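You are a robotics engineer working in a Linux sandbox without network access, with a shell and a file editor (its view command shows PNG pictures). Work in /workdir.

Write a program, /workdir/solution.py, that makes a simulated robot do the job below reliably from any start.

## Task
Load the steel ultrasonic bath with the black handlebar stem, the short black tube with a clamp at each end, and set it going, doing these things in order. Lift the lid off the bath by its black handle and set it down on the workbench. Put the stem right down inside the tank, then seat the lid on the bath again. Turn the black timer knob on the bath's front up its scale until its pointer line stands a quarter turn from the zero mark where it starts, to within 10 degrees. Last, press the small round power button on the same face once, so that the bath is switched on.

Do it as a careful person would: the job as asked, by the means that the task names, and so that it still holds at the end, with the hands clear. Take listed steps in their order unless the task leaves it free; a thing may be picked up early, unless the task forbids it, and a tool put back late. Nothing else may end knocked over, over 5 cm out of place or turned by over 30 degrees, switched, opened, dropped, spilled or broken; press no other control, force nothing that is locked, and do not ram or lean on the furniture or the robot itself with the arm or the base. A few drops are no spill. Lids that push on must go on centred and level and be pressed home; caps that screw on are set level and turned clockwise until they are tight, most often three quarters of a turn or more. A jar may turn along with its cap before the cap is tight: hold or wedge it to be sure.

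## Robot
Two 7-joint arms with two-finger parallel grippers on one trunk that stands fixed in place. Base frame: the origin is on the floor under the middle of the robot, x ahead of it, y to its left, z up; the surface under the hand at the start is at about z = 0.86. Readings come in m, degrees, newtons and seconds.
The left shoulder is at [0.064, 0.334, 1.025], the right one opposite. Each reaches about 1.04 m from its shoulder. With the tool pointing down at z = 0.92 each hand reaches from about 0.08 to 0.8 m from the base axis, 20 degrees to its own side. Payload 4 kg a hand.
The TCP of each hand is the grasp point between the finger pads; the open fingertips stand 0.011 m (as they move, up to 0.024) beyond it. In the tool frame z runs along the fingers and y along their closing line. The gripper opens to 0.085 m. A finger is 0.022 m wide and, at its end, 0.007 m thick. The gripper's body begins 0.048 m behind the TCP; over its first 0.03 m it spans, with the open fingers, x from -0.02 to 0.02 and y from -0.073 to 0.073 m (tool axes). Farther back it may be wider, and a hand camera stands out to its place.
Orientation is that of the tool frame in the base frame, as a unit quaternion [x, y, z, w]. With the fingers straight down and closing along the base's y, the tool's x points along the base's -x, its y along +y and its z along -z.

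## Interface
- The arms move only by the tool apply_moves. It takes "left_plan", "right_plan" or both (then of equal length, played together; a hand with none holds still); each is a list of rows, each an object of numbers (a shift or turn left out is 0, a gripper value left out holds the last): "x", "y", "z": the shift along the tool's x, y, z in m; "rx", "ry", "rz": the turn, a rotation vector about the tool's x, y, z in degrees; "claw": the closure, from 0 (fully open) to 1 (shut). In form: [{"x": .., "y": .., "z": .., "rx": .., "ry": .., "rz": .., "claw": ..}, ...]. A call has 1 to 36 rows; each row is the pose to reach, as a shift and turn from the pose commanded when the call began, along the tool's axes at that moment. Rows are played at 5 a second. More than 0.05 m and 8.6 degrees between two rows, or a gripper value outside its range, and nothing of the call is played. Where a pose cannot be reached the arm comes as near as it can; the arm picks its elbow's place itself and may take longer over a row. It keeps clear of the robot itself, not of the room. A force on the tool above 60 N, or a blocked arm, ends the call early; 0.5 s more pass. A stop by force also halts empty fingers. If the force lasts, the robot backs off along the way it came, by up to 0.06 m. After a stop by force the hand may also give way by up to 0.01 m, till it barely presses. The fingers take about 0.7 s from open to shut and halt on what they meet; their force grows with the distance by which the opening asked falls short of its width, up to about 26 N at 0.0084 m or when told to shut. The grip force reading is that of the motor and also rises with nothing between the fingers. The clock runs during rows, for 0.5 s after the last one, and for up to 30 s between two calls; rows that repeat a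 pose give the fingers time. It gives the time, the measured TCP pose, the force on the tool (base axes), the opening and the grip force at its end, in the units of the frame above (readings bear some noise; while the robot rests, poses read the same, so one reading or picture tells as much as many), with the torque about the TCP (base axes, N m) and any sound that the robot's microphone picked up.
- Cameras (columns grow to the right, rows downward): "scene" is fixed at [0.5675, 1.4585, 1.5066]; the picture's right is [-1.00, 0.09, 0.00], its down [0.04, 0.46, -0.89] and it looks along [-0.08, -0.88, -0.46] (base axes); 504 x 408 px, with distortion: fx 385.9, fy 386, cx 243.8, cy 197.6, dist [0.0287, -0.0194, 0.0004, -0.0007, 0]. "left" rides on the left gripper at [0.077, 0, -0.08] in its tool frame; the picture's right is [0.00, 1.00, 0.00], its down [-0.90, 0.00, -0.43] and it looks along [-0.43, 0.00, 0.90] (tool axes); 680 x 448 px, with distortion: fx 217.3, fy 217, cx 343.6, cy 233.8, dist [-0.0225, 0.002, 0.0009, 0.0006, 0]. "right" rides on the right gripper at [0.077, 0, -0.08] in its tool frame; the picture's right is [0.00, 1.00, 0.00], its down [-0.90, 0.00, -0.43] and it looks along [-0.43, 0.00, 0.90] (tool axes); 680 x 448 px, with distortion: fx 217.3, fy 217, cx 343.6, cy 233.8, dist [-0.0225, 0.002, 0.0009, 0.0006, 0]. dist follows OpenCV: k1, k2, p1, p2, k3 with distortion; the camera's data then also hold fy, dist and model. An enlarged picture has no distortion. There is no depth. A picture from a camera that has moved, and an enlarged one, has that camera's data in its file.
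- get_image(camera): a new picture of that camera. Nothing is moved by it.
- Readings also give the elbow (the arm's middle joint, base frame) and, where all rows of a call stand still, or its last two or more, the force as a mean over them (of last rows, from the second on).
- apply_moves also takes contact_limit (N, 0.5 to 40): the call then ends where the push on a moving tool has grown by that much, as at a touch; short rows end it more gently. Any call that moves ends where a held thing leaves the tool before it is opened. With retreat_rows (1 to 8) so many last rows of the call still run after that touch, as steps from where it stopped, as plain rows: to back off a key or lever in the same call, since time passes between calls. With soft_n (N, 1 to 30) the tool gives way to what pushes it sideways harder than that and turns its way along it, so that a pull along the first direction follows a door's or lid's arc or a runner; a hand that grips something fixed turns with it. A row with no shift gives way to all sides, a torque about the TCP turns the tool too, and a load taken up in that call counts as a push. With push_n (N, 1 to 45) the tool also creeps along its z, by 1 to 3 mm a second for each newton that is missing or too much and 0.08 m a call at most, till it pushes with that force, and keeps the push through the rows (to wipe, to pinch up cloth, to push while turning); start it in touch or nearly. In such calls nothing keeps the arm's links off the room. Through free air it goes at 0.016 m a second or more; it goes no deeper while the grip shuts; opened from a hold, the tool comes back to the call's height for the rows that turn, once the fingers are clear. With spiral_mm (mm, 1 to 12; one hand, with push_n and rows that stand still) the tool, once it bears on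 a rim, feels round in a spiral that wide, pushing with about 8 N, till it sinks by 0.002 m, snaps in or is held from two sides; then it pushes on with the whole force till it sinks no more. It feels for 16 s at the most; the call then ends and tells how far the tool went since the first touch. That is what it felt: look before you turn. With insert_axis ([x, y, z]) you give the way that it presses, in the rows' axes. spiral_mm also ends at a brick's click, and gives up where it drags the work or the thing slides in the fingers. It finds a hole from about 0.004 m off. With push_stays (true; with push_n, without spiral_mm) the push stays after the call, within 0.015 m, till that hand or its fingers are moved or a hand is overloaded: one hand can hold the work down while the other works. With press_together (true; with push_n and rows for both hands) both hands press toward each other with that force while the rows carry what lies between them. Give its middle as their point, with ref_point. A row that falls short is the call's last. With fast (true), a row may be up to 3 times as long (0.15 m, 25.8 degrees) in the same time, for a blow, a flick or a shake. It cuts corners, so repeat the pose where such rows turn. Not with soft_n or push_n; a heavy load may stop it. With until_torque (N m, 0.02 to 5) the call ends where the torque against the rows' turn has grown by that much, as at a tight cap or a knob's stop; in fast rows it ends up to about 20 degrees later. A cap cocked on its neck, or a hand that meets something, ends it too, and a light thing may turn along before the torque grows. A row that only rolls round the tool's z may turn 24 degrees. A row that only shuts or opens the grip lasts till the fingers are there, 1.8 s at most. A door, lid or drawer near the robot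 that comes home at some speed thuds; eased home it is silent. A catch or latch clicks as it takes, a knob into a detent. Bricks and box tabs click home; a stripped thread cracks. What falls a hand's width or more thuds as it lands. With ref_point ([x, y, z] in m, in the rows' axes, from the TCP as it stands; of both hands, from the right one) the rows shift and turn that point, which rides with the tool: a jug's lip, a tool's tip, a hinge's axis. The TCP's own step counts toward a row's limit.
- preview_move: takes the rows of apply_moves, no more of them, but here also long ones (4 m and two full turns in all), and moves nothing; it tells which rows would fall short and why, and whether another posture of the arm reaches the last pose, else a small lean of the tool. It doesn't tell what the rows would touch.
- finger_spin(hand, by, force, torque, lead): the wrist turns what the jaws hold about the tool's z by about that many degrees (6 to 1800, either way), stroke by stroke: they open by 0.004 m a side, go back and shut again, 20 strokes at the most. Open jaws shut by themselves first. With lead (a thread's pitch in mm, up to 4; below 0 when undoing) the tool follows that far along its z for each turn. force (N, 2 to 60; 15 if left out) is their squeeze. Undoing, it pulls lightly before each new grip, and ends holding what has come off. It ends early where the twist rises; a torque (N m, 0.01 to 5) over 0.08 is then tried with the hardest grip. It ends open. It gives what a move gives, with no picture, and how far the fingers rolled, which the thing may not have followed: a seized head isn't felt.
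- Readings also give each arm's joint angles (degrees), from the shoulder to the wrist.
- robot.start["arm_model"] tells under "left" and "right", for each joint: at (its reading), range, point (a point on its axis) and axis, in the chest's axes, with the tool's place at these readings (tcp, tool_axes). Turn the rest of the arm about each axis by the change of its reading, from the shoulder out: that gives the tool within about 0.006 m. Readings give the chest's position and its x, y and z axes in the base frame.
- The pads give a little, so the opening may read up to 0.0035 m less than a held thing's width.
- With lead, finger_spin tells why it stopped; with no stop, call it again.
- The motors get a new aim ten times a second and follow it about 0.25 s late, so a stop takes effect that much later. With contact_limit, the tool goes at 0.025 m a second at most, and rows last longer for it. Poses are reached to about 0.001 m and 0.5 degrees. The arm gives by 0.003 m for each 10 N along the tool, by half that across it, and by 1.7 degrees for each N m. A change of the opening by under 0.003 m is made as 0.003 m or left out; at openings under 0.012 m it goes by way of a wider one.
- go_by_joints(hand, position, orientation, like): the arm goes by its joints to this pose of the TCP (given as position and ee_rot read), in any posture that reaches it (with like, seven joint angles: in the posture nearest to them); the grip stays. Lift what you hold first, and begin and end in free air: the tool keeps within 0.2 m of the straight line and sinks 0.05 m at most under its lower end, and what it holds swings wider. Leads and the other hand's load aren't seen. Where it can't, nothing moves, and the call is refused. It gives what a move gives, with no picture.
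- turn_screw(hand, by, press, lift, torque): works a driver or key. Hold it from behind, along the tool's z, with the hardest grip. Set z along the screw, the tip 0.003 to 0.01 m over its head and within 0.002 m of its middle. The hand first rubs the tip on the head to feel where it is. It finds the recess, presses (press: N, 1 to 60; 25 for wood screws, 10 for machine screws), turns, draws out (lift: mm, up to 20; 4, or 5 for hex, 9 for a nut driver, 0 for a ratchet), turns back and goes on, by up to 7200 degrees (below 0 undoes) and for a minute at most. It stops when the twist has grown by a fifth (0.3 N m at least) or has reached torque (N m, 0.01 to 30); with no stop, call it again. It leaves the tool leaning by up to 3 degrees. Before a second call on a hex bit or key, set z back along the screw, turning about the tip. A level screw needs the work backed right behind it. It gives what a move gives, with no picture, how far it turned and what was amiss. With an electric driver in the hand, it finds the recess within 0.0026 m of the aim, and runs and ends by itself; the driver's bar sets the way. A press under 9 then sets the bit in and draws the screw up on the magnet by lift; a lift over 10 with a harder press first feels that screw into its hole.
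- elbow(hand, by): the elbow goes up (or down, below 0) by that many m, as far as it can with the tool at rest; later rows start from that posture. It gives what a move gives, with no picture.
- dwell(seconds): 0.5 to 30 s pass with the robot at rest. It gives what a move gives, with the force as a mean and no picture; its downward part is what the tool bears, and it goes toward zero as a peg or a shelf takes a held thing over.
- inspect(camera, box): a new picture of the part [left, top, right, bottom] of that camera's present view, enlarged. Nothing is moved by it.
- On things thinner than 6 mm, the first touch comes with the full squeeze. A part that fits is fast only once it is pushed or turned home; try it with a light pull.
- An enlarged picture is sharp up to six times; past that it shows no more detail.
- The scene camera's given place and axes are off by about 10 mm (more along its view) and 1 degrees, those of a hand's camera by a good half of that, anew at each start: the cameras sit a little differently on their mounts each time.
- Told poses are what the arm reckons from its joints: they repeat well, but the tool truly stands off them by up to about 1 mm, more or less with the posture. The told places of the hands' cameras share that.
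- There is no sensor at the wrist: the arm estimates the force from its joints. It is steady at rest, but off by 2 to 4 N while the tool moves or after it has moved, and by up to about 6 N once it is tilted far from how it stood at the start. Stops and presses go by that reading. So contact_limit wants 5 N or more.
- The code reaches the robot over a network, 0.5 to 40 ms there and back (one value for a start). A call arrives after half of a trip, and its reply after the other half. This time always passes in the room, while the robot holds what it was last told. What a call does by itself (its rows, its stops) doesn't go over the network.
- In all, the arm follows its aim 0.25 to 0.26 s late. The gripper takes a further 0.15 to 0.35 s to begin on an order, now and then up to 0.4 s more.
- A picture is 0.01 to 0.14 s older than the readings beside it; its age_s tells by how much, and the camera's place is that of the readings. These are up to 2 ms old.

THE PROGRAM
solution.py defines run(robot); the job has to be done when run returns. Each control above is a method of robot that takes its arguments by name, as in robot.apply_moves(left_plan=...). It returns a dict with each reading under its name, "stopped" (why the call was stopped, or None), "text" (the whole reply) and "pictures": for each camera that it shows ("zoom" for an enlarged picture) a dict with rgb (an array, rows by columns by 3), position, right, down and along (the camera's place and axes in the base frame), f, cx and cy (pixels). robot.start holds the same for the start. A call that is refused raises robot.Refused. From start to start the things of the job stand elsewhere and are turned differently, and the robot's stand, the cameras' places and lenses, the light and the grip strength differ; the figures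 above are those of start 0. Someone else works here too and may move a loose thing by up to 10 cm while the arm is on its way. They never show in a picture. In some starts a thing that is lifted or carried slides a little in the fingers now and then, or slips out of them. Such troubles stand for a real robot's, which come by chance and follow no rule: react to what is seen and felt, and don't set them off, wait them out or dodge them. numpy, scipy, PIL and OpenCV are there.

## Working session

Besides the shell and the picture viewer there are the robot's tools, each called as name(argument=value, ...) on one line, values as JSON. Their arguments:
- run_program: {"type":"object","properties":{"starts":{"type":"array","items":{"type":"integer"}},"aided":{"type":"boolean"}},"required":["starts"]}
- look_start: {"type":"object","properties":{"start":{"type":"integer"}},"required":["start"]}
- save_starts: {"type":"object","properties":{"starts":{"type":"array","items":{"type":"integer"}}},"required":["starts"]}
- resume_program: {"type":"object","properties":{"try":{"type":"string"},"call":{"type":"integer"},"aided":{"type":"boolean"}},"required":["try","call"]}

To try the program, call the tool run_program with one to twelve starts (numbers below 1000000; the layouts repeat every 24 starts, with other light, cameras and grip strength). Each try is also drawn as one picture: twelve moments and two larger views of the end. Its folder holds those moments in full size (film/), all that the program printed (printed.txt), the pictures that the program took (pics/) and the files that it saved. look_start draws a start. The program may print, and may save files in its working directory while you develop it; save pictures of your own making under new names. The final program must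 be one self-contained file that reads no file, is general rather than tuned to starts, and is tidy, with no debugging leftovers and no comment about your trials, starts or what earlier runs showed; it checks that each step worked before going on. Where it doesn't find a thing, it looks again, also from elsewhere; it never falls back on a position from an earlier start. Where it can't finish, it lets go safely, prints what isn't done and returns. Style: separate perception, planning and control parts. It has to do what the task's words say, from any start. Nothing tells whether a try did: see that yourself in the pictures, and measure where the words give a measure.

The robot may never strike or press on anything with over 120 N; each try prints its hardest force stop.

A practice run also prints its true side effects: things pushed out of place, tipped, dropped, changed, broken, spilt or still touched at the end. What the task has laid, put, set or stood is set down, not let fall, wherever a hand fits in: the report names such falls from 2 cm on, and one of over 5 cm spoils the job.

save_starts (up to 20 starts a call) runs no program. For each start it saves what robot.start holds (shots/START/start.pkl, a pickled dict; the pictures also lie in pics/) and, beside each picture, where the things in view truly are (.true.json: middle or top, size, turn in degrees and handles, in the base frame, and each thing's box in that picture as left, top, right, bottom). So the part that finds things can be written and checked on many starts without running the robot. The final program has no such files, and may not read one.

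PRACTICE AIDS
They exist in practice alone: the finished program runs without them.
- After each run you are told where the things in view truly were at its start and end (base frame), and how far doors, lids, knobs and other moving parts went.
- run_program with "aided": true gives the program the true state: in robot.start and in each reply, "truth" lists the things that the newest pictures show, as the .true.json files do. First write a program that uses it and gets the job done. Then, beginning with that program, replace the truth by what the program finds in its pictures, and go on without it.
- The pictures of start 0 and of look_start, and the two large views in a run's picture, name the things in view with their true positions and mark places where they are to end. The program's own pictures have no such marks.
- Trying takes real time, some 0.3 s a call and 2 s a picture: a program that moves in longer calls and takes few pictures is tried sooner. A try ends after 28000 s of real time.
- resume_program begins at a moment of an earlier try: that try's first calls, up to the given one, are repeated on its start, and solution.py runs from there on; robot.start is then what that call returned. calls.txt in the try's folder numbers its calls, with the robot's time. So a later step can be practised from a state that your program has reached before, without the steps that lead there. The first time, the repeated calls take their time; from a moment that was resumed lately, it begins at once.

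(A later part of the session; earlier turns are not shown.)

View /workdir/view/slips_b.png

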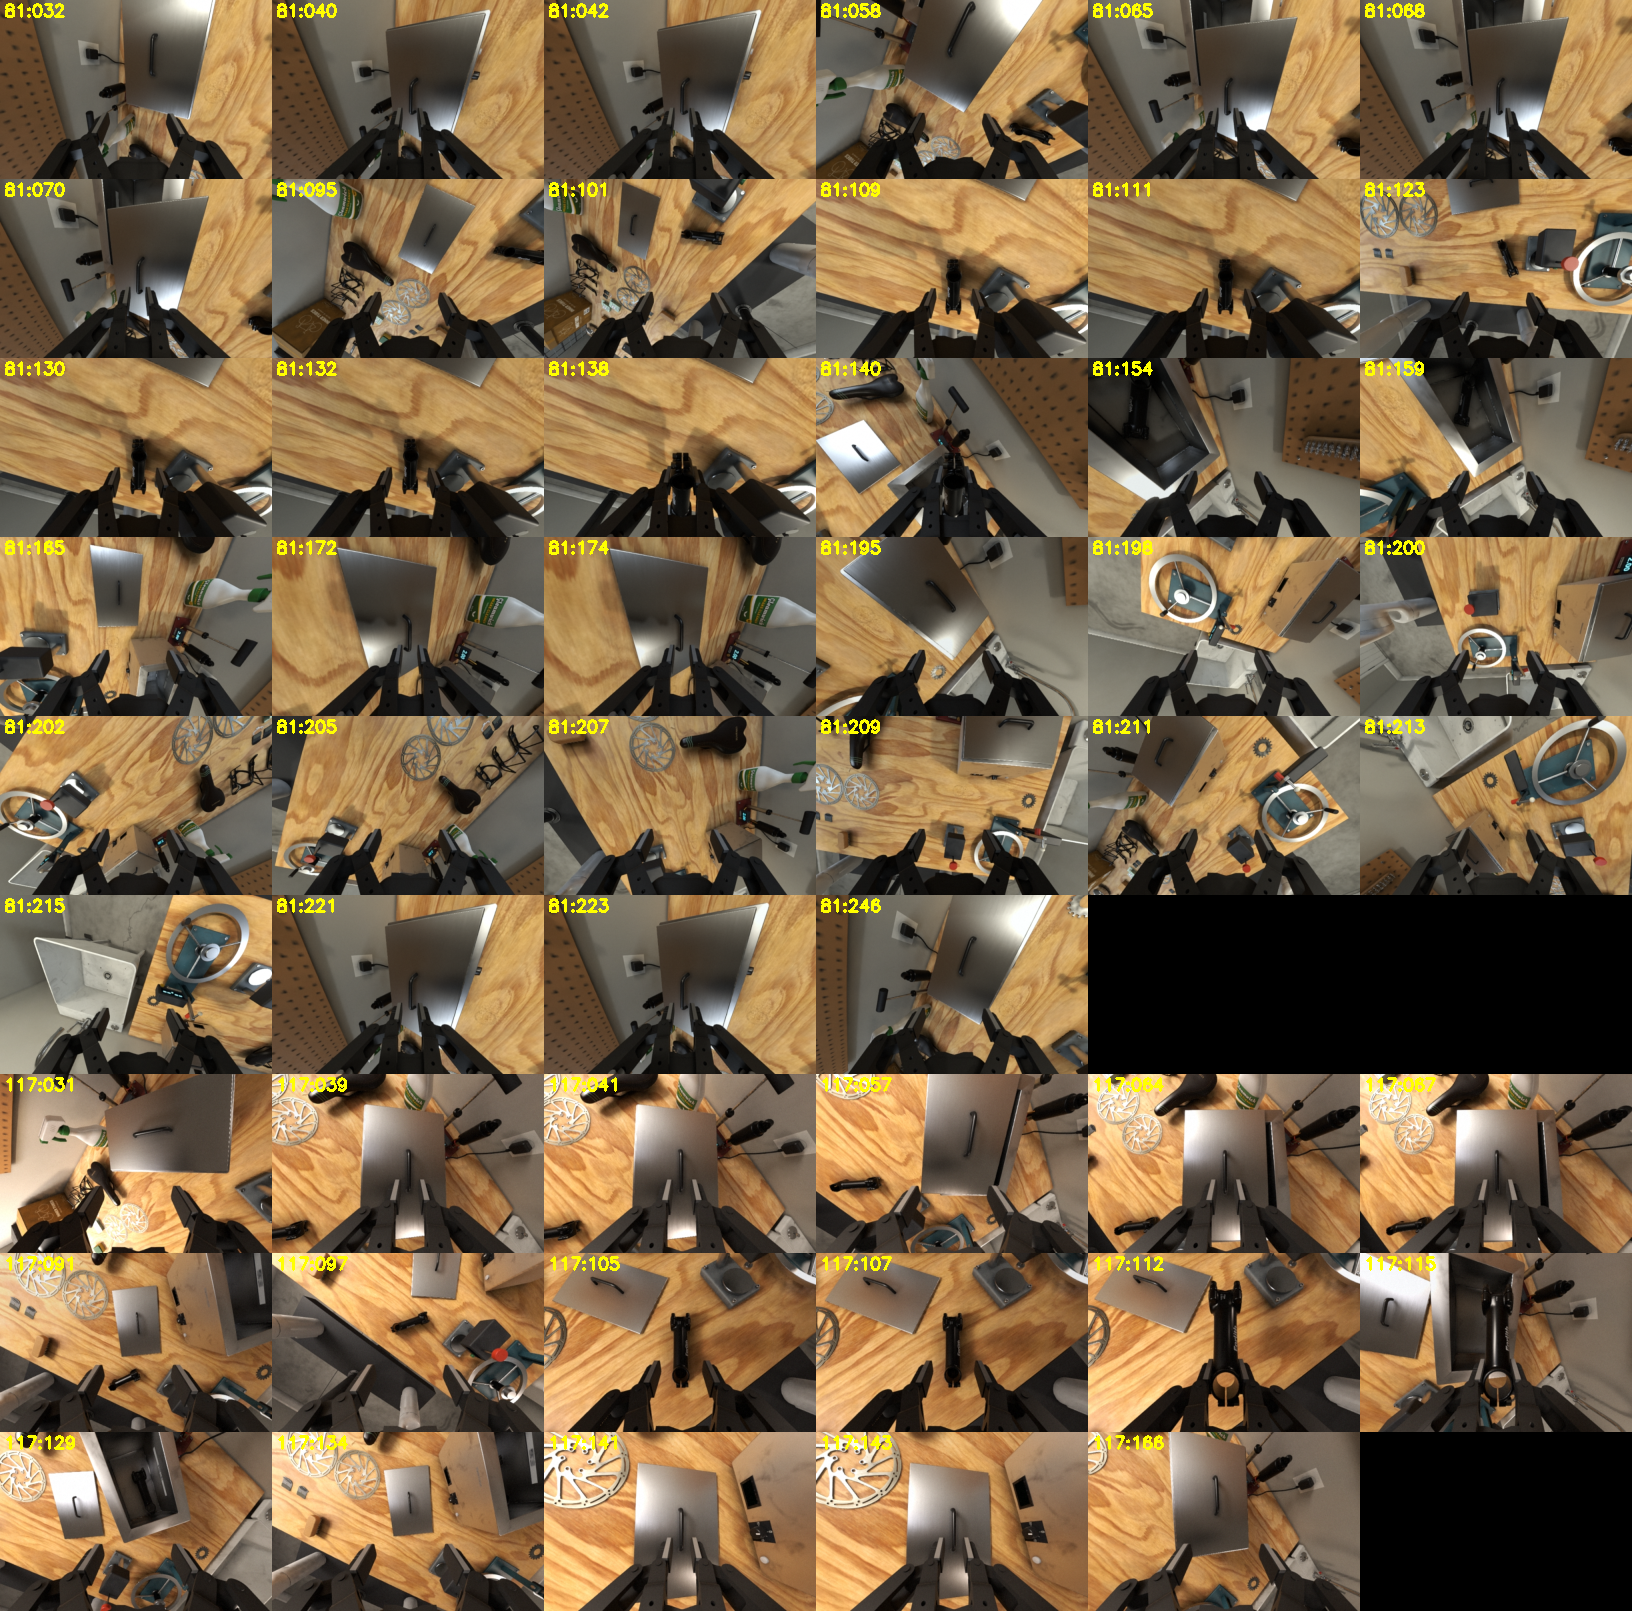

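run_program(starts=[96,121,103,104,110,87,113,90,139,92,94,95])

```text
start 96: the program ran to its end; ended at 387 s after 190 calls; force stops 0; side effects: none; picture: runs/044_start96/film.png
truly, at the start (base frame, m): bath lid middle [0.752, -0.279, 1.056], turned -123.0 degrees; plywood workbench top [0.65, 0.4, 0.86], turned -90.0 degrees; handlebar stem middle [0.304, -0.13, 0.881], turned -25.0 degrees; ultrasonic bath middle [0.752, -0.279, 0.95], turned -123.0 degrees; ultrasonic bath timer knob middle [0.653, -0.254, 0.892], turned to 0.0 degrees (shut 0.0, open 270.0); ultrasonic bath power button middle [0.625, -0.308, 0.886], slid to -0.0 (shut 0.0, open 0.002); thickness gauge plunger middle [0.4, -0.27, 1.01], slid to -0.0 (shut 0.0, open 0.03); thickness gauge power button middle [0.38, -0.292, 0.955], slid to -0.0 (shut 0.0, open 0.003); feeler arm middle [0.551, -0.53, 1.025], turned to 105.0 degrees (shut -3.0, open 105.0); run-out handwheel middle [0.367, -0.534, 0.895], turned to 60.0 degrees (shut 0.0, open 360.0); nail brush middle [0.3, 0.3, 0.877], turned 0.0 degrees
truly, at the end (base frame, m): bath lid middle [0.751, -0.281, 1.056], turned -123.0 degrees; plywood workbench top [0.65, 0.4, 0.86], turned -90.0 degrees; handlebar stem middle [0.754, -0.273, 0.941], turned -114.0 degrees; ultrasonic bath middle [0.752, -0.279, 0.95], turned -123.0 degrees; ultrasonic bath timer knob middle [0.653, -0.254, 0.892], turned to 90.3 degrees (shut 0.0, open 270.0); ultrasonic bath power button middle [0.625, -0.308, 0.886], slid to -0.0 (shut 0.0, open 0.002); thickness gauge plunger middle [0.4, -0.27, 1.01], slid to -0.0 (shut 0.0, open 0.03); thickness gauge power button middle [0.38, -0.292, 0.955], slid to -0.0 (shut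 0.0, open 0.003); feeler arm middle [0.551, -0.53, 1.025], turned to 105.0 degrees (shut -3.0, open 105.0); glazed brake pad middle [0.4, 0.47, 0.862], turned -90.0 degrees; shock pump handle middle [1.0, -0.13, 1.102], slid to 0.0 (shut 0.0, open 0.09); worn out brake pad middle [0.4, 0.4, 0.862], turned -90.0 degrees; nail brush middle [0.3, 0.3, 0.877], turned 0.0 degrees; sponge middle [0.5, 0.7, 0.876]; spray bottle trigger middle [0.98, 0.059, 1.085], turned to -0.0 degrees (shut 0.0, open 20.0)
truly, parts that move: ultrasonic bath timer knob turns from 0 (shut) to 270 (open) degrees: 0 at the start, 0 to 91.2 on the way, 90.3 at the end; ultrasonic bath power button slides from 0 (shut) to 2 (open) mm: -0 at the start, -0 to -0 on the way, -0 at the end; thickness gauge plunger slides from 0 (shut) to 30 (open) mm: -0 at the start, -0 to -0 on the way, -0 at the end; thickness gauge power button slides from 0 (shut) to 3 (open) mm: -0 at the start, -0 to -0 on the way, -0 at the end; feeler arm turns from -3 (shut) to 105 (open) degrees: 105 at the start, 105 to 105 on the way, 105 at the end; run-out handwheel turns from 0 (shut) to 360 (open) degrees: 60 at the start, 60 to 60 on the way, 60 at the end; run-out zero button slides from 0 (shut) to 3 (open) mm: -0 at the start, -0 to -0 on the way, -0 at the end; spray bottle trigger turns from 0 (shut) to 20 (open) degrees: -0 at the start, -0 to -0 on the way, -0 at the end
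Trouble: the lid is no longer where it was.
The job is done.

start 121: the program ran to its end; ended at 403 s after 218 calls; force stops 0; side effects: none; picture: runs/044_start121/film.png
truly, at the start (base frame, m): bath lid middle [0.866, -0.255, 1.056], turned -110.0 degrees; plywood workbench top [0.7, 0.4, 0.86], turned -90.0 degrees; handlebar stem middle [0.442, -0.08, 0.881], turned 26.0 degrees; ultrasonic bath middle [0.866, -0.255, 0.95], turned -110.0 degrees; ultrasonic bath timer knob middle [0.764, -0.254, 0.892], turned to 0.0 degrees (shut 0.0, open 270.0); ultrasonic bath power button middle [0.749, -0.313, 0.886], slid to -0.0 (shut 0.0, open 0.002); thickness gauge plunger middle [0.45, -0.27, 1.01], slid to -0.0 (shut 0.0, open 0.03); thickness gauge power button middle [0.43, -0.292, 0.955], slid to -0.0 (shut 0.0, open 0.003); nail brush middle [0.35, 0.3, 0.877], turned 0.0 degrees
truly, at the end (base frame, m): bath lid middle [0.867, -0.255, 1.056], turned -109.0 degrees; plywood workbench top [0.7, 0.4, 0.86], turned -90.0 degrees; handlebar stem middle [0.864, -0.275, 0.941], turned 107.0 degrees; ultrasonic bath middle [0.866, -0.255, 0.95], turned -110.0 degrees; ultrasonic bath timer knob middle [0.764, -0.254, 0.892], turned to 90.3 degrees (shut 0.0, open 270.0); ultrasonic bath power button middle [0.749, -0.313, 0.886], slid to -0.0 (shut 0.0, open 0.002); thickness gauge plunger middle [0.45, -0.27, 1.01], slid to -0.0 (shut 0.0, open 0.03); feeler arm middle [0.601, -0.53, 1.025], turned to 105.0 degrees (shut -3.0, open 105.0); thickness gauge power button middle [0.43, -0.292, 0.955], slid to -0.0 (shut 0.0, open 0.003); glazed brake pad middle [0.45, 0.47, 0.862], turned -90.0 degrees; shock pump handle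 middle [1.05, -0.13, 1.102], slid to 0.0 (shut 0.0, open 0.09); worn out brake pad middle [0.45, 0.4, 0.862], turned -90.0 degrees; nail brush middle [0.35, 0.3, 0.877], turned 0.0 degrees; run-out zero button middle [0.57, -0.638, 0.96], slid to -0.0 (shut 0.0, open 0.003)
truly, parts that move: ultrasonic bath timer knob turns from 0 (shut) to 270 (open) degrees: 0 at the start, 0 to 90.4 on the way, 90.3 at the end; ultrasonic bath power button slides from 0 (shut) to 2 (open) mm: -0 at the start, -0 to -0 on the way, -0 at the end; thickness gauge plunger slides from 0 (shut) to 30 (open) mm: -0 at the start, -0 to -0 on the way, -0 at the end; thickness gauge power button slides from 0 (shut) to 3 (open) mm: -0 at the start, -0 to -0 on the way, -0 at the end; feeler arm turns from -3 (shut) to 105 (open) degrees: 105 at the start, 105 to 105 on the way, 105 at the end; run-out handwheel turns from 0 (shut) to 360 (open) degrees: 60 at the start, 60 to 60 on the way, 60 at the end; run-out zero button slides from 0 (shut) to 3 (open) mm: -0 at the start, -0 to -0 on the way, -0 at the end; rotors drawer slides from 0 (shut) to 360 (open) mm: 0 at the start, 0 to 0 on the way, 0 at the end
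The job is done.

start 103: the program ran to its end; ended at 349 s after 175 calls; force stops 0; side effects: none; picture: runs/044_start103/film.png
truly, at the start (base frame, m): bath lid middle [0.761, -0.292, 1.056], turned -138.0 degrees; plywood workbench top [0.7, 0.4, 0.86], turned -90.0 degrees; handlebar stem middle [0.315, -0.096, 0.881], turned 18.0 degrees; ultrasonic bath middle [0.761, -0.292, 0.95], turned -138.0 degrees; ultrasonic bath timer knob middle [0.671, -0.243, 0.892], turned to 0.0 degrees (shut 0.0, open 270.0); ultrasonic bath power button middle [0.631, -0.289, 0.886], slid to -0.0 (shut 0.0, open 0.002); thickness gauge plunger middle [0.45, -0.27, 1.01], slid to -0.0 (shut 0.0, open 0.03); thickness gauge power button middle [0.43, -0.292, 0.955], slid to -0.0 (shut 0.0, open 0.003); nail brush middle [0.35, 0.3, 0.877], turned 0.0 degrees
truly, at the end (base frame, m): bath lid middle [0.761, -0.292, 1.056], turned -137.0 degrees; plywood workbench top [0.7, 0.4, 0.86], turned -90.0 degrees; handlebar stem middle [0.763, -0.286, 0.941], turned -129.0 degrees; ultrasonic bath middle [0.761, -0.292, 0.95], turned -138.0 degrees; ultrasonic bath timer knob middle [0.671, -0.243, 0.892], turned to 90.0 degrees (shut 0.0, open 270.0); ultrasonic bath power button middle [0.631, -0.289, 0.886], slid to -0.0 (shut 0.0, open 0.002); thickness gauge plunger middle [0.45, -0.27, 1.01], slid to -0.0 (shut 0.0, open 0.03); thickness gauge power button middle [0.43, -0.292, 0.955], slid to -0.0 (shut 0.0, open 0.003); glazed brake pad middle [0.45, 0.47, 0.862], turned -90.0 degrees; shock pump handle middle [1.05, -0.13, 1.102], slid to 0.0 (shut 0.0, open 0.09); worn out brake pad middle [0.45, 0.4, 0.862], turned -90.0 degrees;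 nail brush middle [0.35, 0.3, 0.877], turned 0.0 degrees; feeler arm middle [0.601, -0.53, 1.025], turned to 105.0 degrees (shut -3.0, open 105.0); spray bottle trigger middle [1.03, 0.059, 1.085], turned to -0.0 degrees (shut 0.0, open 20.0)
truly, parts that move: ultrasonic bath timer knob turns from 0 (shut) to 270 (open) degrees: 0 at the start, 0 to 90 on the way, 90 at the end; ultrasonic bath power button slides from 0 (shut) to 2 (open) mm: -0 at the start, -0 to -0 on the way, -0 at the end; thickness gauge plunger slides from 0 (shut) to 30 (open) mm: -0 at the start, -0 to -0 on the way, -0 at the end; thickness gauge power button slides from 0 (shut) to 3 (open) mm: -0 at the start, -0 to -0 on the way, -0 at the end; feeler arm turns from -3 (shut) to 105 (open) degrees: 105 at the start, 105 to 105 on the way, 105 at the end; run-out handwheel turns from 0 (shut) to 360 (open) degrees: 60 at the start, 60 to 60 on the way, 60 at the end; run-out zero button slides from 0 (shut) to 3 (open) mm: -0 at the start, -0 to -0 on the way, -0 at the end; rotors drawer slides from 0 (shut) to 360 (open) mm: 0 at the start, 0 to 0 on the way, 0 at the end
The job is done.

start 104: the program ran to its end; ended at 377 s after 192 calls; force stops 0; side effects: none; picture: runs/044_start104/film.png
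truly, at the start (base frame, m): bath lid middle [0.783, -0.264, 1.056], turned -134.0 degrees; plywood workbench top [0.65, 0.35, 0.86], turned -90.0 degrees; handlebar stem middle [0.356, -0.1, 0.881], turned 122.0 degrees; ultrasonic bath middle [0.783, -0.264, 0.95], turned -134.0 degrees; ultrasonic bath timer knob middle [0.69, -0.222, 0.892], turned to 0.0 degrees (shut 0.0, open 270.0); ultrasonic bath power button middle [0.652, -0.27, 0.886], slid to -0.0 (shut 0.0, open 0.002); thickness gauge plunger middle [0.4, -0.32, 1.01], slid to -0.0 (shut 0.0, open 0.03); thickness gauge power button middle [0.38, -0.342, 0.955], slid to -0.0 (shut 0.0, open 0.003); feeler arm middle [0.551, -0.58, 1.025], turned to 105.0 degrees (shut -3.0, open 105.0); nail brush middle [0.3, 0.25, 0.877], turned 0.0 degrees; run-out handwheel middle [0.368, -0.584, 0.895], turned to 60.0 degrees (shut 0.0, open 360.0)
truly, at the end (base frame, m): bath lid middle [0.78, -0.264, 1.056], turned -134.0 degrees; plywood workbench top [0.65, 0.35, 0.86], turned -90.0 degrees; handlebar stem middle [0.767, -0.288, 0.941], turned 78.0 degrees; ultrasonic bath middle [0.783, -0.264, 0.95], turned -134.0 degrees; ultrasonic bath timer knob middle [0.69, -0.222, 0.892], turned to 89.7 degrees (shut 0.0, open 270.0); ultrasonic bath power button middle [0.652, -0.27, 0.886], slid to -0.0 (shut 0.0, open 0.002); shock pump handle middle [1.0, -0.18, 1.102], slid to 0.0 (shut 0.0, open 0.09); thickness gauge plunger middle [0.4, -0.32, 1.01], slid to -0.0 (shut 0.0, open 0.03); spray bottle trigger middle [0.98, 0.009, 1.085], turned to -0.0 degrees (shut 0.0, open 20.0); glazed brake pad middle [0.4, 0.42, 0.862], turned -90.0 degrees; worn out brake pad middle [0.4, 0.35, 0.862], turned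 -90.0 degrees; thickness gauge power button middle [0.38, -0.342, 0.955], slid to -0.0 (shut 0.0, open 0.003); spray bottle middle [0.98, -0.027, 0.995], turned -90.0 degrees; sponge middle [0.5, 0.65, 0.876]; nail brush middle [0.3, 0.25, 0.877], turned 0.0 degrees
truly, parts that move: ultrasonic bath timer knob turns from 0 (shut) to 270 (open) degrees: 0 at the start, 0 to 89.7 on the way, 89.7 at the end; ultrasonic bath power button slides from 0 (shut) to 2 (open) mm: -0 at the start, -0 to -0 on the way, -0 at the end; thickness gauge plunger slides from 0 (shut) to 30 (open) mm: -0 at the start, -0 to -0 on the way, -0 at the end; thickness gauge power button slides from 0 (shut) to 3 (open) mm: -0 at the start, -0 to -0 on the way, -0 at the end; feeler arm turns from -3 (shut) to 105 (open) degrees: 105 at the start, 105 to 105 on the way, 105 at the end; run-out handwheel turns from 0 (shut) to 360 (open) degrees: 60 at the start, 60 to 60 on the way, 60 at the end; run-out zero button slides from 0 (shut) to 3 (open) mm: -0 at the start, -0 to -0 on the way, -0 at the end; shock pump handle slides from 0 (shut) to 90 (open) mm: 0 at the start, 0 to 0 on the way, 0 at the end
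Trouble: the held thing has slipped out.
The job is done.

start 110: the program ran to its end; ended at 336 s after 176 calls; force stops 0; side effects: none; picture: runs/044_start110/film.png
truly, at the start (base frame, m): bath lid middle [0.694, -0.481, 1.056], turned -129.0 degrees; plywood workbench top [0.65, 0.2, 0.86], turned -90.0 degrees; handlebar stem middle [0.271, -0.315, 0.881], turned -148.0 degrees; ultrasonic bath middle [0.694, -0.481, 0.95], turned -129.0 degrees; ultrasonic bath timer knob middle [0.597, -0.447, 0.892], turned to 0.0 degrees (shut 0.0, open 270.0); ultrasonic bath power button middle [0.564, -0.498, 0.886], slid to -0.0 (shut 0.0, open 0.002); thickness gauge plunger middle [0.4, -0.47, 1.01], slid to -0.0 (shut 0.0, open 0.03); thickness gauge power button middle [0.38, -0.492, 0.955], slid to -0.0 (shut 0.0, open 0.003); nail brush middle [0.3, 0.1, 0.877], turned 0.0 degrees; brake rotor middle [0.566, 0.025, 0.861], turned -90.0 degrees; worn out brake pad middle [0.4, 0.2, 0.862], turned -90.0 degrees
truly, at the end (base frame, m): bath lid middle [0.695, -0.483, 1.056], turned -128.0 degrees; plywood workbench top [0.65, 0.2, 0.86], turned -90.0 degrees; handlebar stem middle [0.7, -0.471, 0.941], turned -114.0 degrees; ultrasonic bath middle [0.694, -0.481, 0.95], turned -129.0 degrees; ultrasonic bath timer knob middle [0.597, -0.447, 0.892], turned to 90.4 degrees (shut 0.0, open 270.0); ultrasonic bath power button middle [0.564, -0.498, 0.886], slid to -0.0 (shut 0.0, open 0.002); thickness gauge plunger middle [0.4, -0.47, 1.01], slid to -0.0 (shut 0.0, open 0.03); thickness gauge power button middle [0.38, -0.492, 0.955], slid to -0.0 (shut 0.0, open 0.003); feeler arm middle [0.551, -0.73, 1.025], turned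 to 105.0 degrees (shut -3.0, open 105.0); sponge middle [0.5, 0.5, 0.876]; shock pump handle middle [1.0, -0.33, 1.102], slid to 0.0 (shut 0.0, open 0.09); glazed brake pad middle [0.4, 0.27, 0.862], turned -90.0 degrees
truly, parts that move: ultrasonic bath timer knob turns from 0 (shut) to 270 (open) degrees: 0 at the start, 0 to 90.5 on the way, 90.4 at the end; ultrasonic bath power button slides from 0 (shut) to 2 (open) mm: -0 at the start, -0 to -0 on the way, -0 at the end; thickness gauge plunger slides from 0 (shut) to 30 (open) mm: -0 at the start, -0 to -0 on the way, -0 at the end; thickness gauge power button slides from 0 (shut) to 3 (open) mm: -0 at the start, -0 to -0 on the way, -0 at the end; feeler arm turns from -3 (shut) to 105 (open) degrees: 105 at the start, 105 to 105 on the way, 105 at the end; run-out handwheel turns from 0 (shut) to 360 (open) degrees: 60 at the start, 60 to 60 on the way, 60 at the end; run-out zero button slides from 0 (shut) to 3 (open) mm: -0 at the start, -0 to -0 on the way, -0 at the end; shock pump handle slides from 0 (shut) to 90 (open) mm: 0 at the start, 0 to 0 on the way, 0 at the end
The job is done.

start 87: the program ran to its end; ended at 368 s after 187 calls; force stops 0; side effects: none; picture: runs/044_start87/film.png
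truly, at the start (base frame, m): bath lid middle [0.733, -0.337, 1.056], turned -108.0 degrees; plywood workbench top [0.65, 0.4, 0.86], turned -90.0 degrees; handlebar stem middle [0.365, -0.114, 0.881], turned -24.0 degrees; ultrasonic bath middle [0.733, -0.337, 0.95], turned -108.0 degrees; ultrasonic bath timer knob middle [0.631, -0.34, 0.892], turned to 0.0 degrees (shut 0.0, open 270.0); ultrasonic bath power button middle [0.619, -0.4, 0.886], slid to -0.0 (shut 0.0, open 0.002); thickness gauge plunger middle [0.4, -0.27, 1.01], slid to -0.0 (shut 0.0, open 0.03); thickness gauge power button middle [0.38, -0.292, 0.955], slid to -0.0 (shut 0.0, open 0.003); nail brush middle [0.3, 0.3, 0.877], turned 0.0 degrees
truly, at the end (base frame, m): bath lid middle [0.733, -0.336, 1.056], turned -107.0 degrees; plywood workbench top [0.65, 0.4, 0.86], turned -90.0 degrees; handlebar stem middle [0.738, -0.331, 0.941], turned -109.0 degrees; ultrasonic bath middle [0.733, -0.337, 0.95], turned -107.0 degrees; ultrasonic bath timer knob middle [0.631, -0.34, 0.892], turned to 90.2 degrees (shut 0.0, open 270.0); ultrasonic bath power button middle [0.619, -0.4, 0.886], slid to -0.0 (shut 0.0, open 0.002); thickness gauge plunger middle [0.4, -0.27, 1.01], slid to -0.0 (shut 0.0, open 0.03); feeler arm middle [0.551, -0.53, 1.025], turned to 105.0 degrees (shut -3.0, open 105.0); thickness gauge power button middle [0.38, -0.292, 0.955], slid to -0.0 (shut 0.0, open 0.003); glazed brake pad middle [0.4, 0.47, 0.862], turned -90.0 degrees; worn out brake pad middle [0.4, 0.4, 0.862], turned -90.0 degrees; run-out zero button middle [0.52, -0.638, 0.96], slid to -0.0 (shut 0.0, open 0.003); nail brush middle [0.3, 0.3, 0.877], turned 0.0 degrees; run-out handwheel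 middle [0.367, -0.534, 0.895], turned to 60.0 degrees (shut 0.0, open 360.0); sponge middle [0.5, 0.7, 0.876]
truly, parts that move: ultrasonic bath timer knob turns from 0 (shut) to 270 (open) degrees: 0 at the start, 0 to 91.6 on the way, 90.2 at the end; ultrasonic bath power button slides from 0 (shut) to 2 (open) mm: -0 at the start, -0 to -0 on the way, -0 at the end; thickness gauge plunger slides from 0 (shut) to 30 (open) mm: -0 at the start, -0 to -0 on the way, -0 at the end; thickness gauge power button slides from 0 (shut) to 3 (open) mm: -0 at the start, -0 to -0 on the way, -0 at the end; feeler arm turns from -3 (shut) to 105 (open) degrees: 105 at the start, 105 to 105 on the way, 105 at the end; run-out handwheel turns from 0 (shut) to 360 (open) degrees: 60 at the start, 60 to 60 on the way, 60 at the end; run-out zero button slides from 0 (shut) to 3 (open) mm: -0 at the start, -0 to -0 on the way, -0 at the end; shock pump handle slides from 0 (shut) to 90 (open) mm: 0 at the start, 0 to 0 on the way, 0 at the end
The job is done.

start 113: the program ran to its end; ended at 369 s after 179 calls; force stops 0; side effects: none; picture: runs/044_start113/film.png
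truly, at the start (base frame, m): bath lid middle [0.747, -0.285, 1.056], turned -88.0 degrees; plywood workbench top [0.7, 0.45, 0.86], turned -90.0 degrees; handlebar stem middle [0.394, -0.084, 0.881], turned -113.0 degrees; ultrasonic bath middle [0.747, -0.285, 0.95], turned -88.0 degrees; ultrasonic bath timer knob middle [0.652, -0.322, 0.892], turned to 0.0 degrees (shut 0.0, open 270.0); ultrasonic bath power button middle [0.66, -0.382, 0.886], slid to -0.0 (shut 0.0, open 0.002); thickness gauge plunger middle [0.45, -0.22, 1.01], slid to -0.0 (shut 0.0, open 0.03); thickness gauge power button middle [0.43, -0.242, 0.955], slid to -0.0 (shut 0.0, open 0.003); run-out handwheel middle [0.417, -0.484, 0.895], turned to 60.0 degrees (shut 0.0, open 360.0); feeler arm middle [0.601, -0.48, 1.025], turned to 105.0 degrees (shut -3.0, open 105.0)
truly, at the end (base frame, m): bath lid middle [0.749, -0.286, 1.056], turned -87.0 degrees; plywood workbench top [0.7, 0.45, 0.86], turned -90.0 degrees; handlebar stem middle [0.754, -0.257, 0.941], turned -87.0 degrees; ultrasonic bath middle [0.747, -0.285, 0.95], turned -88.0 degrees; ultrasonic bath timer knob middle [0.652, -0.322, 0.892], turned to 90.6 degrees (shut 0.0, open 270.0); ultrasonic bath power button middle [0.66, -0.382, 0.886], slid to -0.0 (shut 0.0, open 0.002); feeler arm middle [0.601, -0.48, 1.025], turned to 105.0 degrees (shut -3.0, open 105.0); thickness gauge plunger middle [0.45, -0.22, 1.01], slid to -0.0 (shut 0.0, open 0.03); thickness gauge power button middle [0.43, -0.242, 0.955], slid to -0.0 (shut 0.0, open 0.003); run-out zero button middle [0.57, -0.588, 0.96], slid to -0.0 (shut 0.0, open 0.003); run-out handwheel middle [0.417, -0.484, 0.895], turned to 60.0 degrees (shut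 0.0, open 360.0); nail brush middle [0.35, 0.35, 0.877], turned 0.0 degrees; glazed brake pad middle [0.45, 0.52, 0.862], turned -90.0 degrees; worn out brake pad middle [0.45, 0.45, 0.862], turned -90.0 degrees; greasy sprocket middle [0.73, -0.57, 0.861], turned -90.0 degrees
truly, parts that move: ultrasonic bath timer knob turns from 0 (shut) to 270 (open) degrees: 0 at the start, 0 to 90.8 on the way, 90.6 at the end; ultrasonic bath power button slides from 0 (shut) to 2 (open) mm: -0 at the start, -0 to -0 on the way, -0 at the end; thickness gauge plunger slides from 0 (shut) to 30 (open) mm: -0 at the start, -0 to -0 on the way, -0 at the end; thickness gauge power button slides from 0 (shut) to 3 (open) mm: -0 at the start, -0 to -0 on the way, -0 at the end; run-out handwheel turns from 0 (shut) to 360 (open) degrees: 60 at the start, 60 to 60 on the way, 60 at the end; feeler arm turns from -3 (shut) to 105 (open) degrees: 105 at the start, 105 to 105 on the way, 105 at the end; run-out zero button slides from 0 (shut) to 3 (open) mm: -0 at the start, -0 to -0 on the way, -0 at the end; rags drawer slides from 0 (shut) to 360 (open) mm: 0 at the start, 0 to 0 on the way, 0 at the end
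The job is done.

start 90: the program ran to its end; ended at 352 s after 173 calls; force stops 0; side effects: none; picture: runs/044_start90/film.png
truly, at the start (base frame, m): bath lid middle [0.771, -0.241, 1.056], turned -89.0 degrees; plywood workbench top [0.65, 0.35, 0.86], turned -90.0 degrees; handlebar stem middle [0.355, -0.118, 0.881], turned -79.0 degrees; ultrasonic bath middle [0.771, -0.241, 0.95], turned -89.0 degrees; ultrasonic bath timer knob middle [0.675, -0.276, 0.892], turned to 0.0 degrees (shut 0.0, open 270.0); ultrasonic bath power button middle [0.682, -0.337, 0.886], slid to -0.0 (shut 0.0, open 0.002); thickness gauge plunger middle [0.4, -0.32, 1.01], slid to -0.0 (shut 0.0, open 0.03); thickness gauge power button middle [0.38, -0.342, 0.955], slid to -0.0 (shut 0.0, open 0.003); feeler arm middle [0.551, -0.58, 1.025], turned to 105.0 degrees (shut -3.0, open 105.0); nail brush middle [0.3, 0.25, 0.877], turned 0.0 degrees; run-out handwheel middle [0.368, -0.584, 0.895], turned to 60.0 degrees (shut 0.0, open 360.0); brake rotor middle [0.566, 0.175, 0.861], turned -90.0 degrees
truly, at the end (base frame, m): bath lid middle [0.771, -0.241, 1.056], turned -89.0 degrees; plywood workbench top [0.65, 0.35, 0.86], turned -90.0 degrees; handlebar stem middle [0.79, -0.218, 0.941], turned -107.0 degrees; ultrasonic bath middle [0.771, -0.241, 0.95], turned -89.0 degrees; ultrasonic bath timer knob middle [0.675, -0.276, 0.892], turned to 90.3 degrees (shut 0.0, open 270.0); ultrasonic bath power button middle [0.682, -0.337, 0.886], slid to -0.0 (shut 0.0, open 0.002); thickness gauge plunger middle [0.4, -0.32, 1.01], slid to -0.0 (shut 0.0, open 0.03); thickness gauge power button middle [0.38, -0.342, 0.955], slid to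 -0.0 (shut 0.0, open 0.003); glazed brake pad middle [0.4, 0.42, 0.862], turned -90.0 degrees; shock pump handle middle [1.0, -0.18, 1.102], slid to 0.0 (shut 0.0, open 0.09); worn out brake pad middle [0.4, 0.35, 0.862], turned -90.0 degrees; sponge middle [0.5, 0.65, 0.876]; feeler arm middle [0.551, -0.58, 1.025], turned to 105.0 degrees (shut -3.0, open 105.0); nail brush middle [0.3, 0.25, 0.877], turned 0.0 degrees; spray bottle trigger middle [0.98, 0.009, 1.085], turned to -0.0 degrees (shut 0.0, open 20.0)
truly, parts that move: ultrasonic bath timer knob turns from 0 (shut) to 270 (open) degrees: 0 at the start, 0 to 91.4 on the way, 90.3 at the end; ultrasonic bath power button slides from 0 (shut) to 2 (open) mm: -0 at the start, -0 to -0 on the way, -0 at the end; thickness gauge plunger slides from 0 (shut) to 30 (open) mm: -0 at the start, -0 to -0 on the way, -0 at the end; thickness gauge power button slides from 0 (shut) to 3 (open) mm: -0 at the start, -0 to -0 on the way, -0 at the end; feeler arm turns from -3 (shut) to 105 (open) degrees: 105 at the start, 105 to 105 on the way, 105 at the end; run-out handwheel turns from 0 (shut) to 360 (open) degrees: 60 at the start, 60 to 60 on the way, 60 at the end; run-out zero button slides from 0 (shut) to 3 (open) mm: -0 at the start, -0 to -0 on the way, -0 at the end; rotors drawer slides from 0 (shut) to 360 (open) mm: 0 at the start, 0 to 0 on the way, 0 at the end
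The job is done.

start 139: the program ran to its end; ended at 372 s after 180 calls; force stops 0; side effects: handlebar stem was let fall 3 cm into its place; picture: runs/044_start139/film.png
truly, at the start (base frame, m): bath lid middle [0.667, -0.297, 1.056], turned -92.0 degrees; plywood workbench top [0.65, 0.45, 0.86], turned -90.0 degrees; handlebar stem middle [0.319, -0.028, 0.881], turned -110.0 degrees; ultrasonic bath middle [0.668, -0.297, 0.95], turned -92.0 degrees; ultrasonic bath timer knob middle [0.571, -0.327, 0.892], turned to 0.0 degrees (shut 0.0, open 270.0); ultrasonic bath power button middle [0.574, -0.388, 0.886], slid to -0.0 (shut 0.0, open 0.002); thickness gauge plunger middle [0.4, -0.22, 1.01], slid to -0.0 (shut 0.0, open 0.03); thickness gauge power button middle [0.38, -0.242, 0.955], slid to -0.0 (shut 0.0, open 0.003); feeler arm middle [0.551, -0.48, 1.025], turned to 105.0 degrees (shut -3.0, open 105.0); run-out handwheel middle [0.368, -0.484, 0.895], turned to 60.0 degrees (shut 0.0, open 360.0); run-out zero button middle [0.52, -0.588, 0.96], slid to -0.0 (shut 0.0, open 0.003)
truly, at the end (base frame, m): bath lid middle [0.668, -0.296, 1.056], turned -92.0 degrees; plywood workbench top [0.65, 0.45, 0.86], turned -90.0 degrees; handlebar stem middle [0.666, -0.283, 0.941], turned -76.0 degrees; ultrasonic bath middle [0.668, -0.297, 0.95], turned -92.0 degrees; ultrasonic bath timer knob middle [0.571, -0.328, 0.892], turned to 90.1 degrees (shut 0.0, open 270.0); ultrasonic bath power button middle [0.575, -0.388, 0.886], slid to -0.0 (shut 0.0, open 0.002); feeler arm middle [0.551, -0.48, 1.025], turned to 105.0 degrees (shut -3.0, open 105.0); thickness gauge plunger middle [0.4, -0.22, 1.01], slid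 to -0.0 (shut 0.0, open 0.03); thickness gauge power button middle [0.38, -0.242, 0.955], slid to -0.0 (shut 0.0, open 0.003); run-out zero button middle [0.52, -0.588, 0.96], slid to -0.0 (shut 0.0, open 0.003); run-out handwheel middle [0.368, -0.484, 0.895], turned to 60.0 degrees (shut 0.0, open 360.0); glazed brake pad middle [0.4, 0.52, 0.862], turned -90.0 degrees; worn out brake pad middle [0.4, 0.45, 0.862], turned -90.0 degrees; nail brush middle [0.3, 0.35, 0.877], turned 0.0 degrees; greasy sprocket middle [0.68, -0.57, 0.861], turned -90.0 degrees
truly, parts that move: ultrasonic bath timer knob turns from 0 (shut) to 270 (open) degrees: 0 at the start, 0 to 92.3 on the way, 90.1 at the end; ultrasonic bath power button slides from 0 (shut) to 2 (open) mm: -0 at the start, -0 to -0 on the way, -0 at the end; thickness gauge plunger slides from 0 (shut) to 30 (open) mm: -0 at the start, -0 to -0 on the way, -0 at the end; thickness gauge power button slides from 0 (shut) to 3 (open) mm: -0 at the start, -0 to -0 on the way, -0 at the end; feeler arm turns from -3 (shut) to 105 (open) degrees: 105 at the start, 105 to 105 on the way, 105 at the end; run-out handwheel turns from 0 (shut) to 360 (open) degrees: 60 at the start, 60 to 60 on the way, 60 at the end; run-out zero button slides from 0 (shut) to 3 (open) mm: -0 at the start, -0 to -0 on the way, -0 at the end; rags drawer slides from 0 (shut) to 360 (open) mm: 0 at the start, 0 to 0 on the way, 0 at the end
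The job is done.

start 92: the program ran to its end; ended at 337 s after 173 calls; force stops 0; side effects: none; picture: runs/044_start92/film.png
truly, at the start (base frame, m): bath lid middle [0.795, -0.237, 1.056], turned -84.0 degrees; plywood workbench top [0.65, 0.4, 0.86], turned -90.0 degrees; handlebar stem middle [0.322, -0.127, 0.881], turned -23.0 degrees; ultrasonic bath middle [0.795, -0.237, 0.95], turned -84.0 degrees; ultrasonic bath timer knob middle [0.703, -0.281, 0.892], turned to 0.0 degrees (shut 0.0, open 270.0); ultrasonic bath power button middle [0.716, -0.341, 0.886], slid to -0.0 (shut 0.0, open 0.002); thickness gauge plunger middle [0.4, -0.27, 1.01], slid to -0.0 (shut 0.0, open 0.03); thickness gauge power button middle [0.38, -0.292, 0.955], slid to -0.0 (shut 0.0, open 0.003); feeler arm middle [0.551, -0.53, 1.025], turned to 105.0 degrees (shut -3.0, open 105.0); run-out handwheel middle [0.368, -0.534, 0.895], turned to 60.0 degrees (shut 0.0, open 360.0); nail brush middle [0.3, 0.3, 0.877], turned 0.0 degrees; brake rotor middle [0.566, 0.225, 0.861], turned -90.0 degrees
truly, at the end (base frame, m): bath lid middle [0.793, -0.236, 1.056], turned -82.0 degrees; plywood workbench top [0.65, 0.4, 0.86], turned -90.0 degrees; handlebar stem middle [0.807, -0.215, 0.941], turned -95.0 degrees; ultrasonic bath middle [0.795, -0.237, 0.95], turned -84.0 degrees; ultrasonic bath timer knob middle [0.703, -0.281, 0.892], turned to 90.6 degrees (shut 0.0, open 270.0); ultrasonic bath power button middle [0.716, -0.341, 0.886], slid to -0.0 (shut 0.0, open 0.002); thickness gauge plunger middle [0.4, -0.27, 1.01], slid to -0.0 (shut 0.0, open 0.03); thickness gauge power button middle [0.38, -0.292, 0.955], slid to -0.0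 (shut 0.0, open 0.003); feeler arm middle [0.551, -0.53, 1.025], turned to 105.0 degrees (shut -3.0, open 105.0); glazed brake pad middle [0.4, 0.47, 0.862], turned -90.0 degrees; shock pump handle middle [1.0, -0.13, 1.102], slid to 0.0 (shut 0.0, open 0.09); worn out brake pad middle [0.4, 0.4, 0.862], turned -90.0 degrees; nail brush middle [0.3, 0.3, 0.877], turned 0.0 degrees; sponge middle [0.5, 0.7, 0.876]; spray bottle trigger middle [0.98, 0.059, 1.085], turned to -0.0 degrees (shut 0.0, open 20.0)
truly, parts that move: ultrasonic bath timer knob turns from 0 (shut) to 270 (open) degrees: 0 at the start, 0 to 90.8 on the way, 90.6 at the end; ultrasonic bath power button slides from 0 (shut) to 2 (open) mm: -0 at the start, -0 to -0 on the way, -0 at the end; thickness gauge plunger slides from 0 (shut) to 30 (open) mm: -0 at the start, -0 to -0 on the way, -0 at the end; thickness gauge power button slides from 0 (shut) to 3 (open) mm: -0 at the start, -0 to -0 on the way, -0 at the end; feeler arm turns from -3 (shut) to 105 (open) degrees: 105 at the start, 105 to 105 on the way, 105 at the end; run-out handwheel turns from 0 (shut) to 360 (open) degrees: 60 at the start, 60 to 60 on the way, 60 at the end; run-out zero button slides from 0 (shut) to 3 (open) mm: -0 at the start, -0 to -0 on the way, -0 at the end; spray bottle trigger turns from 0 (shut) to 20 (open) degrees: -0 at the start, -0 to -0 on the way, -0 at the end
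The job is done.

start 94: the program ran to its end; ended at 381 s after 198 calls; force stops 0; side effects: none; picture: runs/044_start94/film.png
truly, at the start (base frame, m): bath lid middle [0.826, -0.293, 1.056], turned -94.0 degrees; plywood workbench top [0.65, 0.35, 0.86], turned -90.0 degrees; handlebar stem middle [0.402, -0.189, 0.881], turned 37.0 degrees; ultrasonic bath middle [0.826, -0.293, 0.95], turned -94.0 degrees; ultrasonic bath timer knob middle [0.727, -0.319, 0.892], turned to 0.0 degrees (shut 0.0, open 270.0); ultrasonic bath power button middle [0.729, -0.38, 0.886], slid to -0.0 (shut 0.0, open 0.002); thickness gauge plunger middle [0.4, -0.32, 1.01], slid to -0.0 (shut 0.0, open 0.03); thickness gauge power button middle [0.38, -0.342, 0.955], slid to -0.0 (shut 0.0, open 0.003); nail brush middle [0.3, 0.25, 0.877], turned 0.0 degrees; brake rotor middle [0.566, 0.175, 0.861], turned -90.0 degrees
truly, at the end (base frame, m): bath lid middle [0.827, -0.294, 1.056], turned -94.0 degrees; plywood workbench top [0.65, 0.35, 0.86], turned -90.0 degrees; handlebar stem middle [0.833, -0.291, 0.941], turned 67.0 degrees; ultrasonic bath middle [0.826, -0.293, 0.95], turned -94.0 degrees; ultrasonic bath timer knob middle [0.727, -0.319, 0.892], turned to 90.1 degrees (shut 0.0, open 270.0); ultrasonic bath power button middle [0.729, -0.381, 0.886], slid to -0.0 (shut 0.0, open 0.002); thickness gauge plunger middle [0.4, -0.32, 1.01], slid to -0.0 (shut 0.0, open 0.03); shock pump handle middle [1.0, -0.18, 1.102], slid to 0.0 (shut 0.0, open 0.09); thickness gauge power button middle [0.38, -0.342, 0.955], slid to -0.0 (shut 0.0, open 0.003); glazed brake pad middle [0.4, 0.42, 0.862], turned -90.0 degrees; feeler arm middle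 [0.551, -0.58, 1.025], turned to 105.0 degrees (shut -3.0, open 105.0); worn out brake pad middle [0.4, 0.35, 0.862], turned -90.0 degrees; spray bottle trigger middle [0.98, 0.009, 1.085], turned to -0.0 degrees (shut 0.0, open 20.0); sponge middle [0.5, 0.65, 0.876]; nail brush middle [0.3, 0.25, 0.877], turned 0.0 degrees; spray bottle middle [0.98, -0.028, 0.995], turned -90.0 degrees
truly, parts that move: ultrasonic bath timer knob turns from 0 (shut) to 270 (open) degrees: 0 at the start, 0 to 90.1 on the way, 90.1 at the end; ultrasonic bath power button slides from 0 (shut) to 2 (open) mm: -0 at the start, -0 to -0 on the way, -0 at the end; thickness gauge plunger slides from 0 (shut) to 30 (open) mm: -0 at the start, -0 to -0 on the way, -0 at the end; thickness gauge power button slides from 0 (shut) to 3 (open) mm: -0 at the start, -0 to -0 on the way, -0 at the end; feeler arm turns from -3 (shut) to 105 (open) degrees: 105 at the start, 105 to 105 on the way, 105 at the end; run-out zero button slides from 0 (shut) to 3 (open) mm: -0 at the start, -0 to -0 on the way, -0 at the end; run-out handwheel turns from 0 (shut) to 360 (open) degrees: 60 at the start, 60 to 60 on the way, 60 at the end; spray bottle trigger turns from 0 (shut) to 20 (open) degrees: -0 at the start, -0 to -0 on the way, -0 at the end
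Trouble: the held thing has slipped out.
The job is done.

start 95: the program ran to its end; ended at 345 s after 179 calls; force stops 0; side effects: none; picture: runs/044_start95/film.png
truly, at the start (base frame, m): bath lid middle [0.804, -0.289, 1.056], turned -116.0 degrees; plywood workbench top [0.7, 0.35, 0.86], turned -90.0 degrees; handlebar stem middle [0.393, -0.079, 0.881], turned -164.0 degrees; ultrasonic bath middle [0.804, -0.289, 0.95], turned -116.0 degrees; ultrasonic bath timer knob middle [0.702, -0.278, 0.892], turned to 0.0 degrees (shut 0.0, open 270.0); ultrasonic bath power button middle [0.681, -0.335, 0.886], slid to -0.0 (shut 0.0, open 0.002); thickness gauge plunger middle [0.45, -0.32, 1.01], slid to -0.0 (shut 0.0, open 0.03); thickness gauge power button middle [0.43, -0.342, 0.955], slid to -0.0 (shut 0.0, open 0.003); nail brush middle [0.35, 0.25, 0.877], turned 0.0 degrees
truly, at the end (base frame, m): bath lid middle [0.803, -0.288, 1.056], turned -115.0 degrees; plywood workbench top [0.7, 0.35, 0.86], turned -90.0 degrees; handlebar stem middle [0.79, -0.33, 0.941], turned 101.0 degrees; ultrasonic bath middle [0.804, -0.289, 0.95], turned -116.0 degrees; ultrasonic bath timer knob middle [0.702, -0.278, 0.892], turned to 90.4 degrees (shut 0.0, open 270.0); ultrasonic bath power button middle [0.681, -0.335, 0.886], slid to -0.0 (shut 0.0, open 0.002); thickness gauge plunger middle [0.45, -0.32, 1.01], slid to -0.0 (shut 0.0, open 0.03); thickness gauge power button middle [0.43, -0.342, 0.955], slid to -0.0 (shut 0.0, open 0.003); glazed brake pad middle [0.45, 0.42, 0.862], turned -90.0 degrees; worn out brake pad middle [0.45, 0.35, 0.862], turned -90.0 degrees; nail brush middle [0.35, 0.25, 0.877], turned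 0.0 degrees; feeler arm middle [0.601, -0.58, 1.025], turned to 105.0 degrees (shut -3.0, open 105.0); sponge middle [0.55, 0.65, 0.876]
truly, parts that move: ultrasonic bath timer knob turns from 0 (shut) to 270 (open) degrees: 0 at the start, 0 to 91 on the way, 90.4 at the end; ultrasonic bath power button slides from 0 (shut) to 2 (open) mm: -0 at the start, -0 to -0 on the way, -0 at the end; thickness gauge plunger slides from 0 (shut) to 30 (open) mm: -0 at the start, -0 to -0 on the way, -0 at the end; thickness gauge power button slides from 0 (shut) to 3 (open) mm: -0 at the start, -0 to -0 on the way, -0 at the end; feeler arm turns from -3 (shut) to 105 (open) degrees: 105 at the start, 105 to 105 on the way, 105 at the end; run-out handwheel turns from 0 (shut) to 360 (open) degrees: 60 at the start, 60 to 60 on the way, 60 at the end; run-out zero button slides from 0 (shut) to 3 (open) mm: -0 at the start, -0 to -0 on the way, -0 at the end; shock pump handle slides from 0 (shut) to 90 (open) mm: 0 at the start, 0 to 0 on the way, 0 at the end
The job is done.
```

```bash
cd /workdir && python - <<'EOF'
import glob, cv2, numpy as np, os
ims=[]
for s in [96,121,103,104,110,87,113,90,139,92,94,95]:
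    z=sorted(glob.glob(f'runs/044_start{s}/pics/*zoom*.png'))
    im=cv2.resize(cv2.imread(z[-1]),(272,179),interpolation=cv2.INTER_AREA)
    cv2.putText(im,f'{s} last of {len(z)}',(4,16),cv2.FONT_HERSHEY_SIMPLEX,0.55,(0,255,255),2)
    ims.append(im)
def sheet(run, s, lo):
    hi=int(os.path.basename(sorted(glob.glob(f'runs/{run}_start{s}/pics/*zoom*.png'))[0])[:3])-2
    out=[]
    for p in sorted(glob.glob(f'runs/{run}_start{s}/pics/*.png')):
        n=int(os.path.basename(p)[:3])
        if lo<=n<=hi and 'zoom' not in p:
            im=cv2.resize(cv2.imread(p),(204,134),interpolation=cv2.INTER_AREA)
            cv2.putText(im,f'{s}:{n}',(4,14),cv2.FONT_HERSHEY_SIMPLEX,0.5,(0,255,255),2)
            out.append(im)
    while len(out)%8: out.append(np.zeros_like(out[0]))
    return np.vstack([np.hstack(out[i:i+8]) for i in range(0,len(out),8)])
cv2.imwrite('view/final_b.png',np.vstack([np.hstack(ims[:6]),np.hstack(ims[6:]),sheet('044',104,29),sheet('044',94,29),sheet('044',121,29)]))
EOF
md5sum solution.py runs/044_start95/solution.py runs/043_start74/solution.py; grep -n "#" solution.py | grep -v "====\|-----" | cut -c1-170
```

```text
1a265ac2e475e12acef5b172223eecf9  solution.py
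1a265ac2e475e12acef5b172223eecf9  runs/044_start95/solution.py
1a265ac2e475e12acef5b172223eecf9  runs/043_start74/solution.py
27:# Geometry
149:# Shapes of the hand and of the things, each in its own frame
157:# Bath: origin on the bench under its middle, x to the right along its front, y to its back.
163:DIAL_PLATE = (0.0125, 0.0545, 0.012, 0.0535)  # left, right, bottom, top
170:# Lid: origin in the middle of its underside, x along the handle.
178:# Stem: origin in its middle, x towards the handlebar clamp, z along the steerer clamp.
179:# Each part is a cylinder: one end, the other end, radius.
297:# Perception: pictures
405:# Perception: how the hand camera sits on its mount
461:# Perception: finding a known shape
466:# Edge points of a shape as one camera sees it, each with the edge's direction, its outward
467:# side, and whether the inward side has to be the darker one.
638:# Perception: the bath
687:# Perception: the stem
742:# Perception: the lid
808:# Perception: the timer knob and the display
842:# Perception: free space over the bench
876:        self.doubts = np.zeros(self.cells.shape[:3], np.int16)  # below zero where the cell is known to be free
878:        self.slants = np.full((2,) + self.top.shape[:2], 1.2, np.float32)  # of the two steepest looks at the top
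931:# Planning: the arm
949:    LONGEST_STRETCH = 0.724  # from shoulder to wrist, with the elbow still a little bent
1032:# Planning: ways of the hand
1035:TRAVEL_HEIGHT = 0.33  # over the bench
1037:RELEASE_PLAY = 0.006  # by how much the fingers open to let go
1038:LID_SLIDE = 0.014  # how far the lid can slide down between the pads and still be held
1041:# A way begins at travelling height. Its merit counts in degrees of joint freedom.
1052:        self.blocked = []  # spots where something was in the way of the lid
1278:    SURE_TOUCH = 0.005  # the stem is to meet the floor this much before the hand is at its lowest
1450:# Control
1590:    PRESS = 0.004  # how far the arm pushes on when a lowered thing has touched
1591:    SLACK_GRIP = 0.0015  # asked to shut by this much, the fingers just hold a thing
1595:        self.way_out = []  # poses that lead back out of a tight place
1596:        self.way_back = []  # poses that lead to where the held thing was taken from
1597:        self.lost_at = None  # where a thing has slipped out of the fingers
1723:# Looking about
1895:# The job
1907:        self.knob_offset = np.eye(4)  # from where the knob was seen to where it was felt
```

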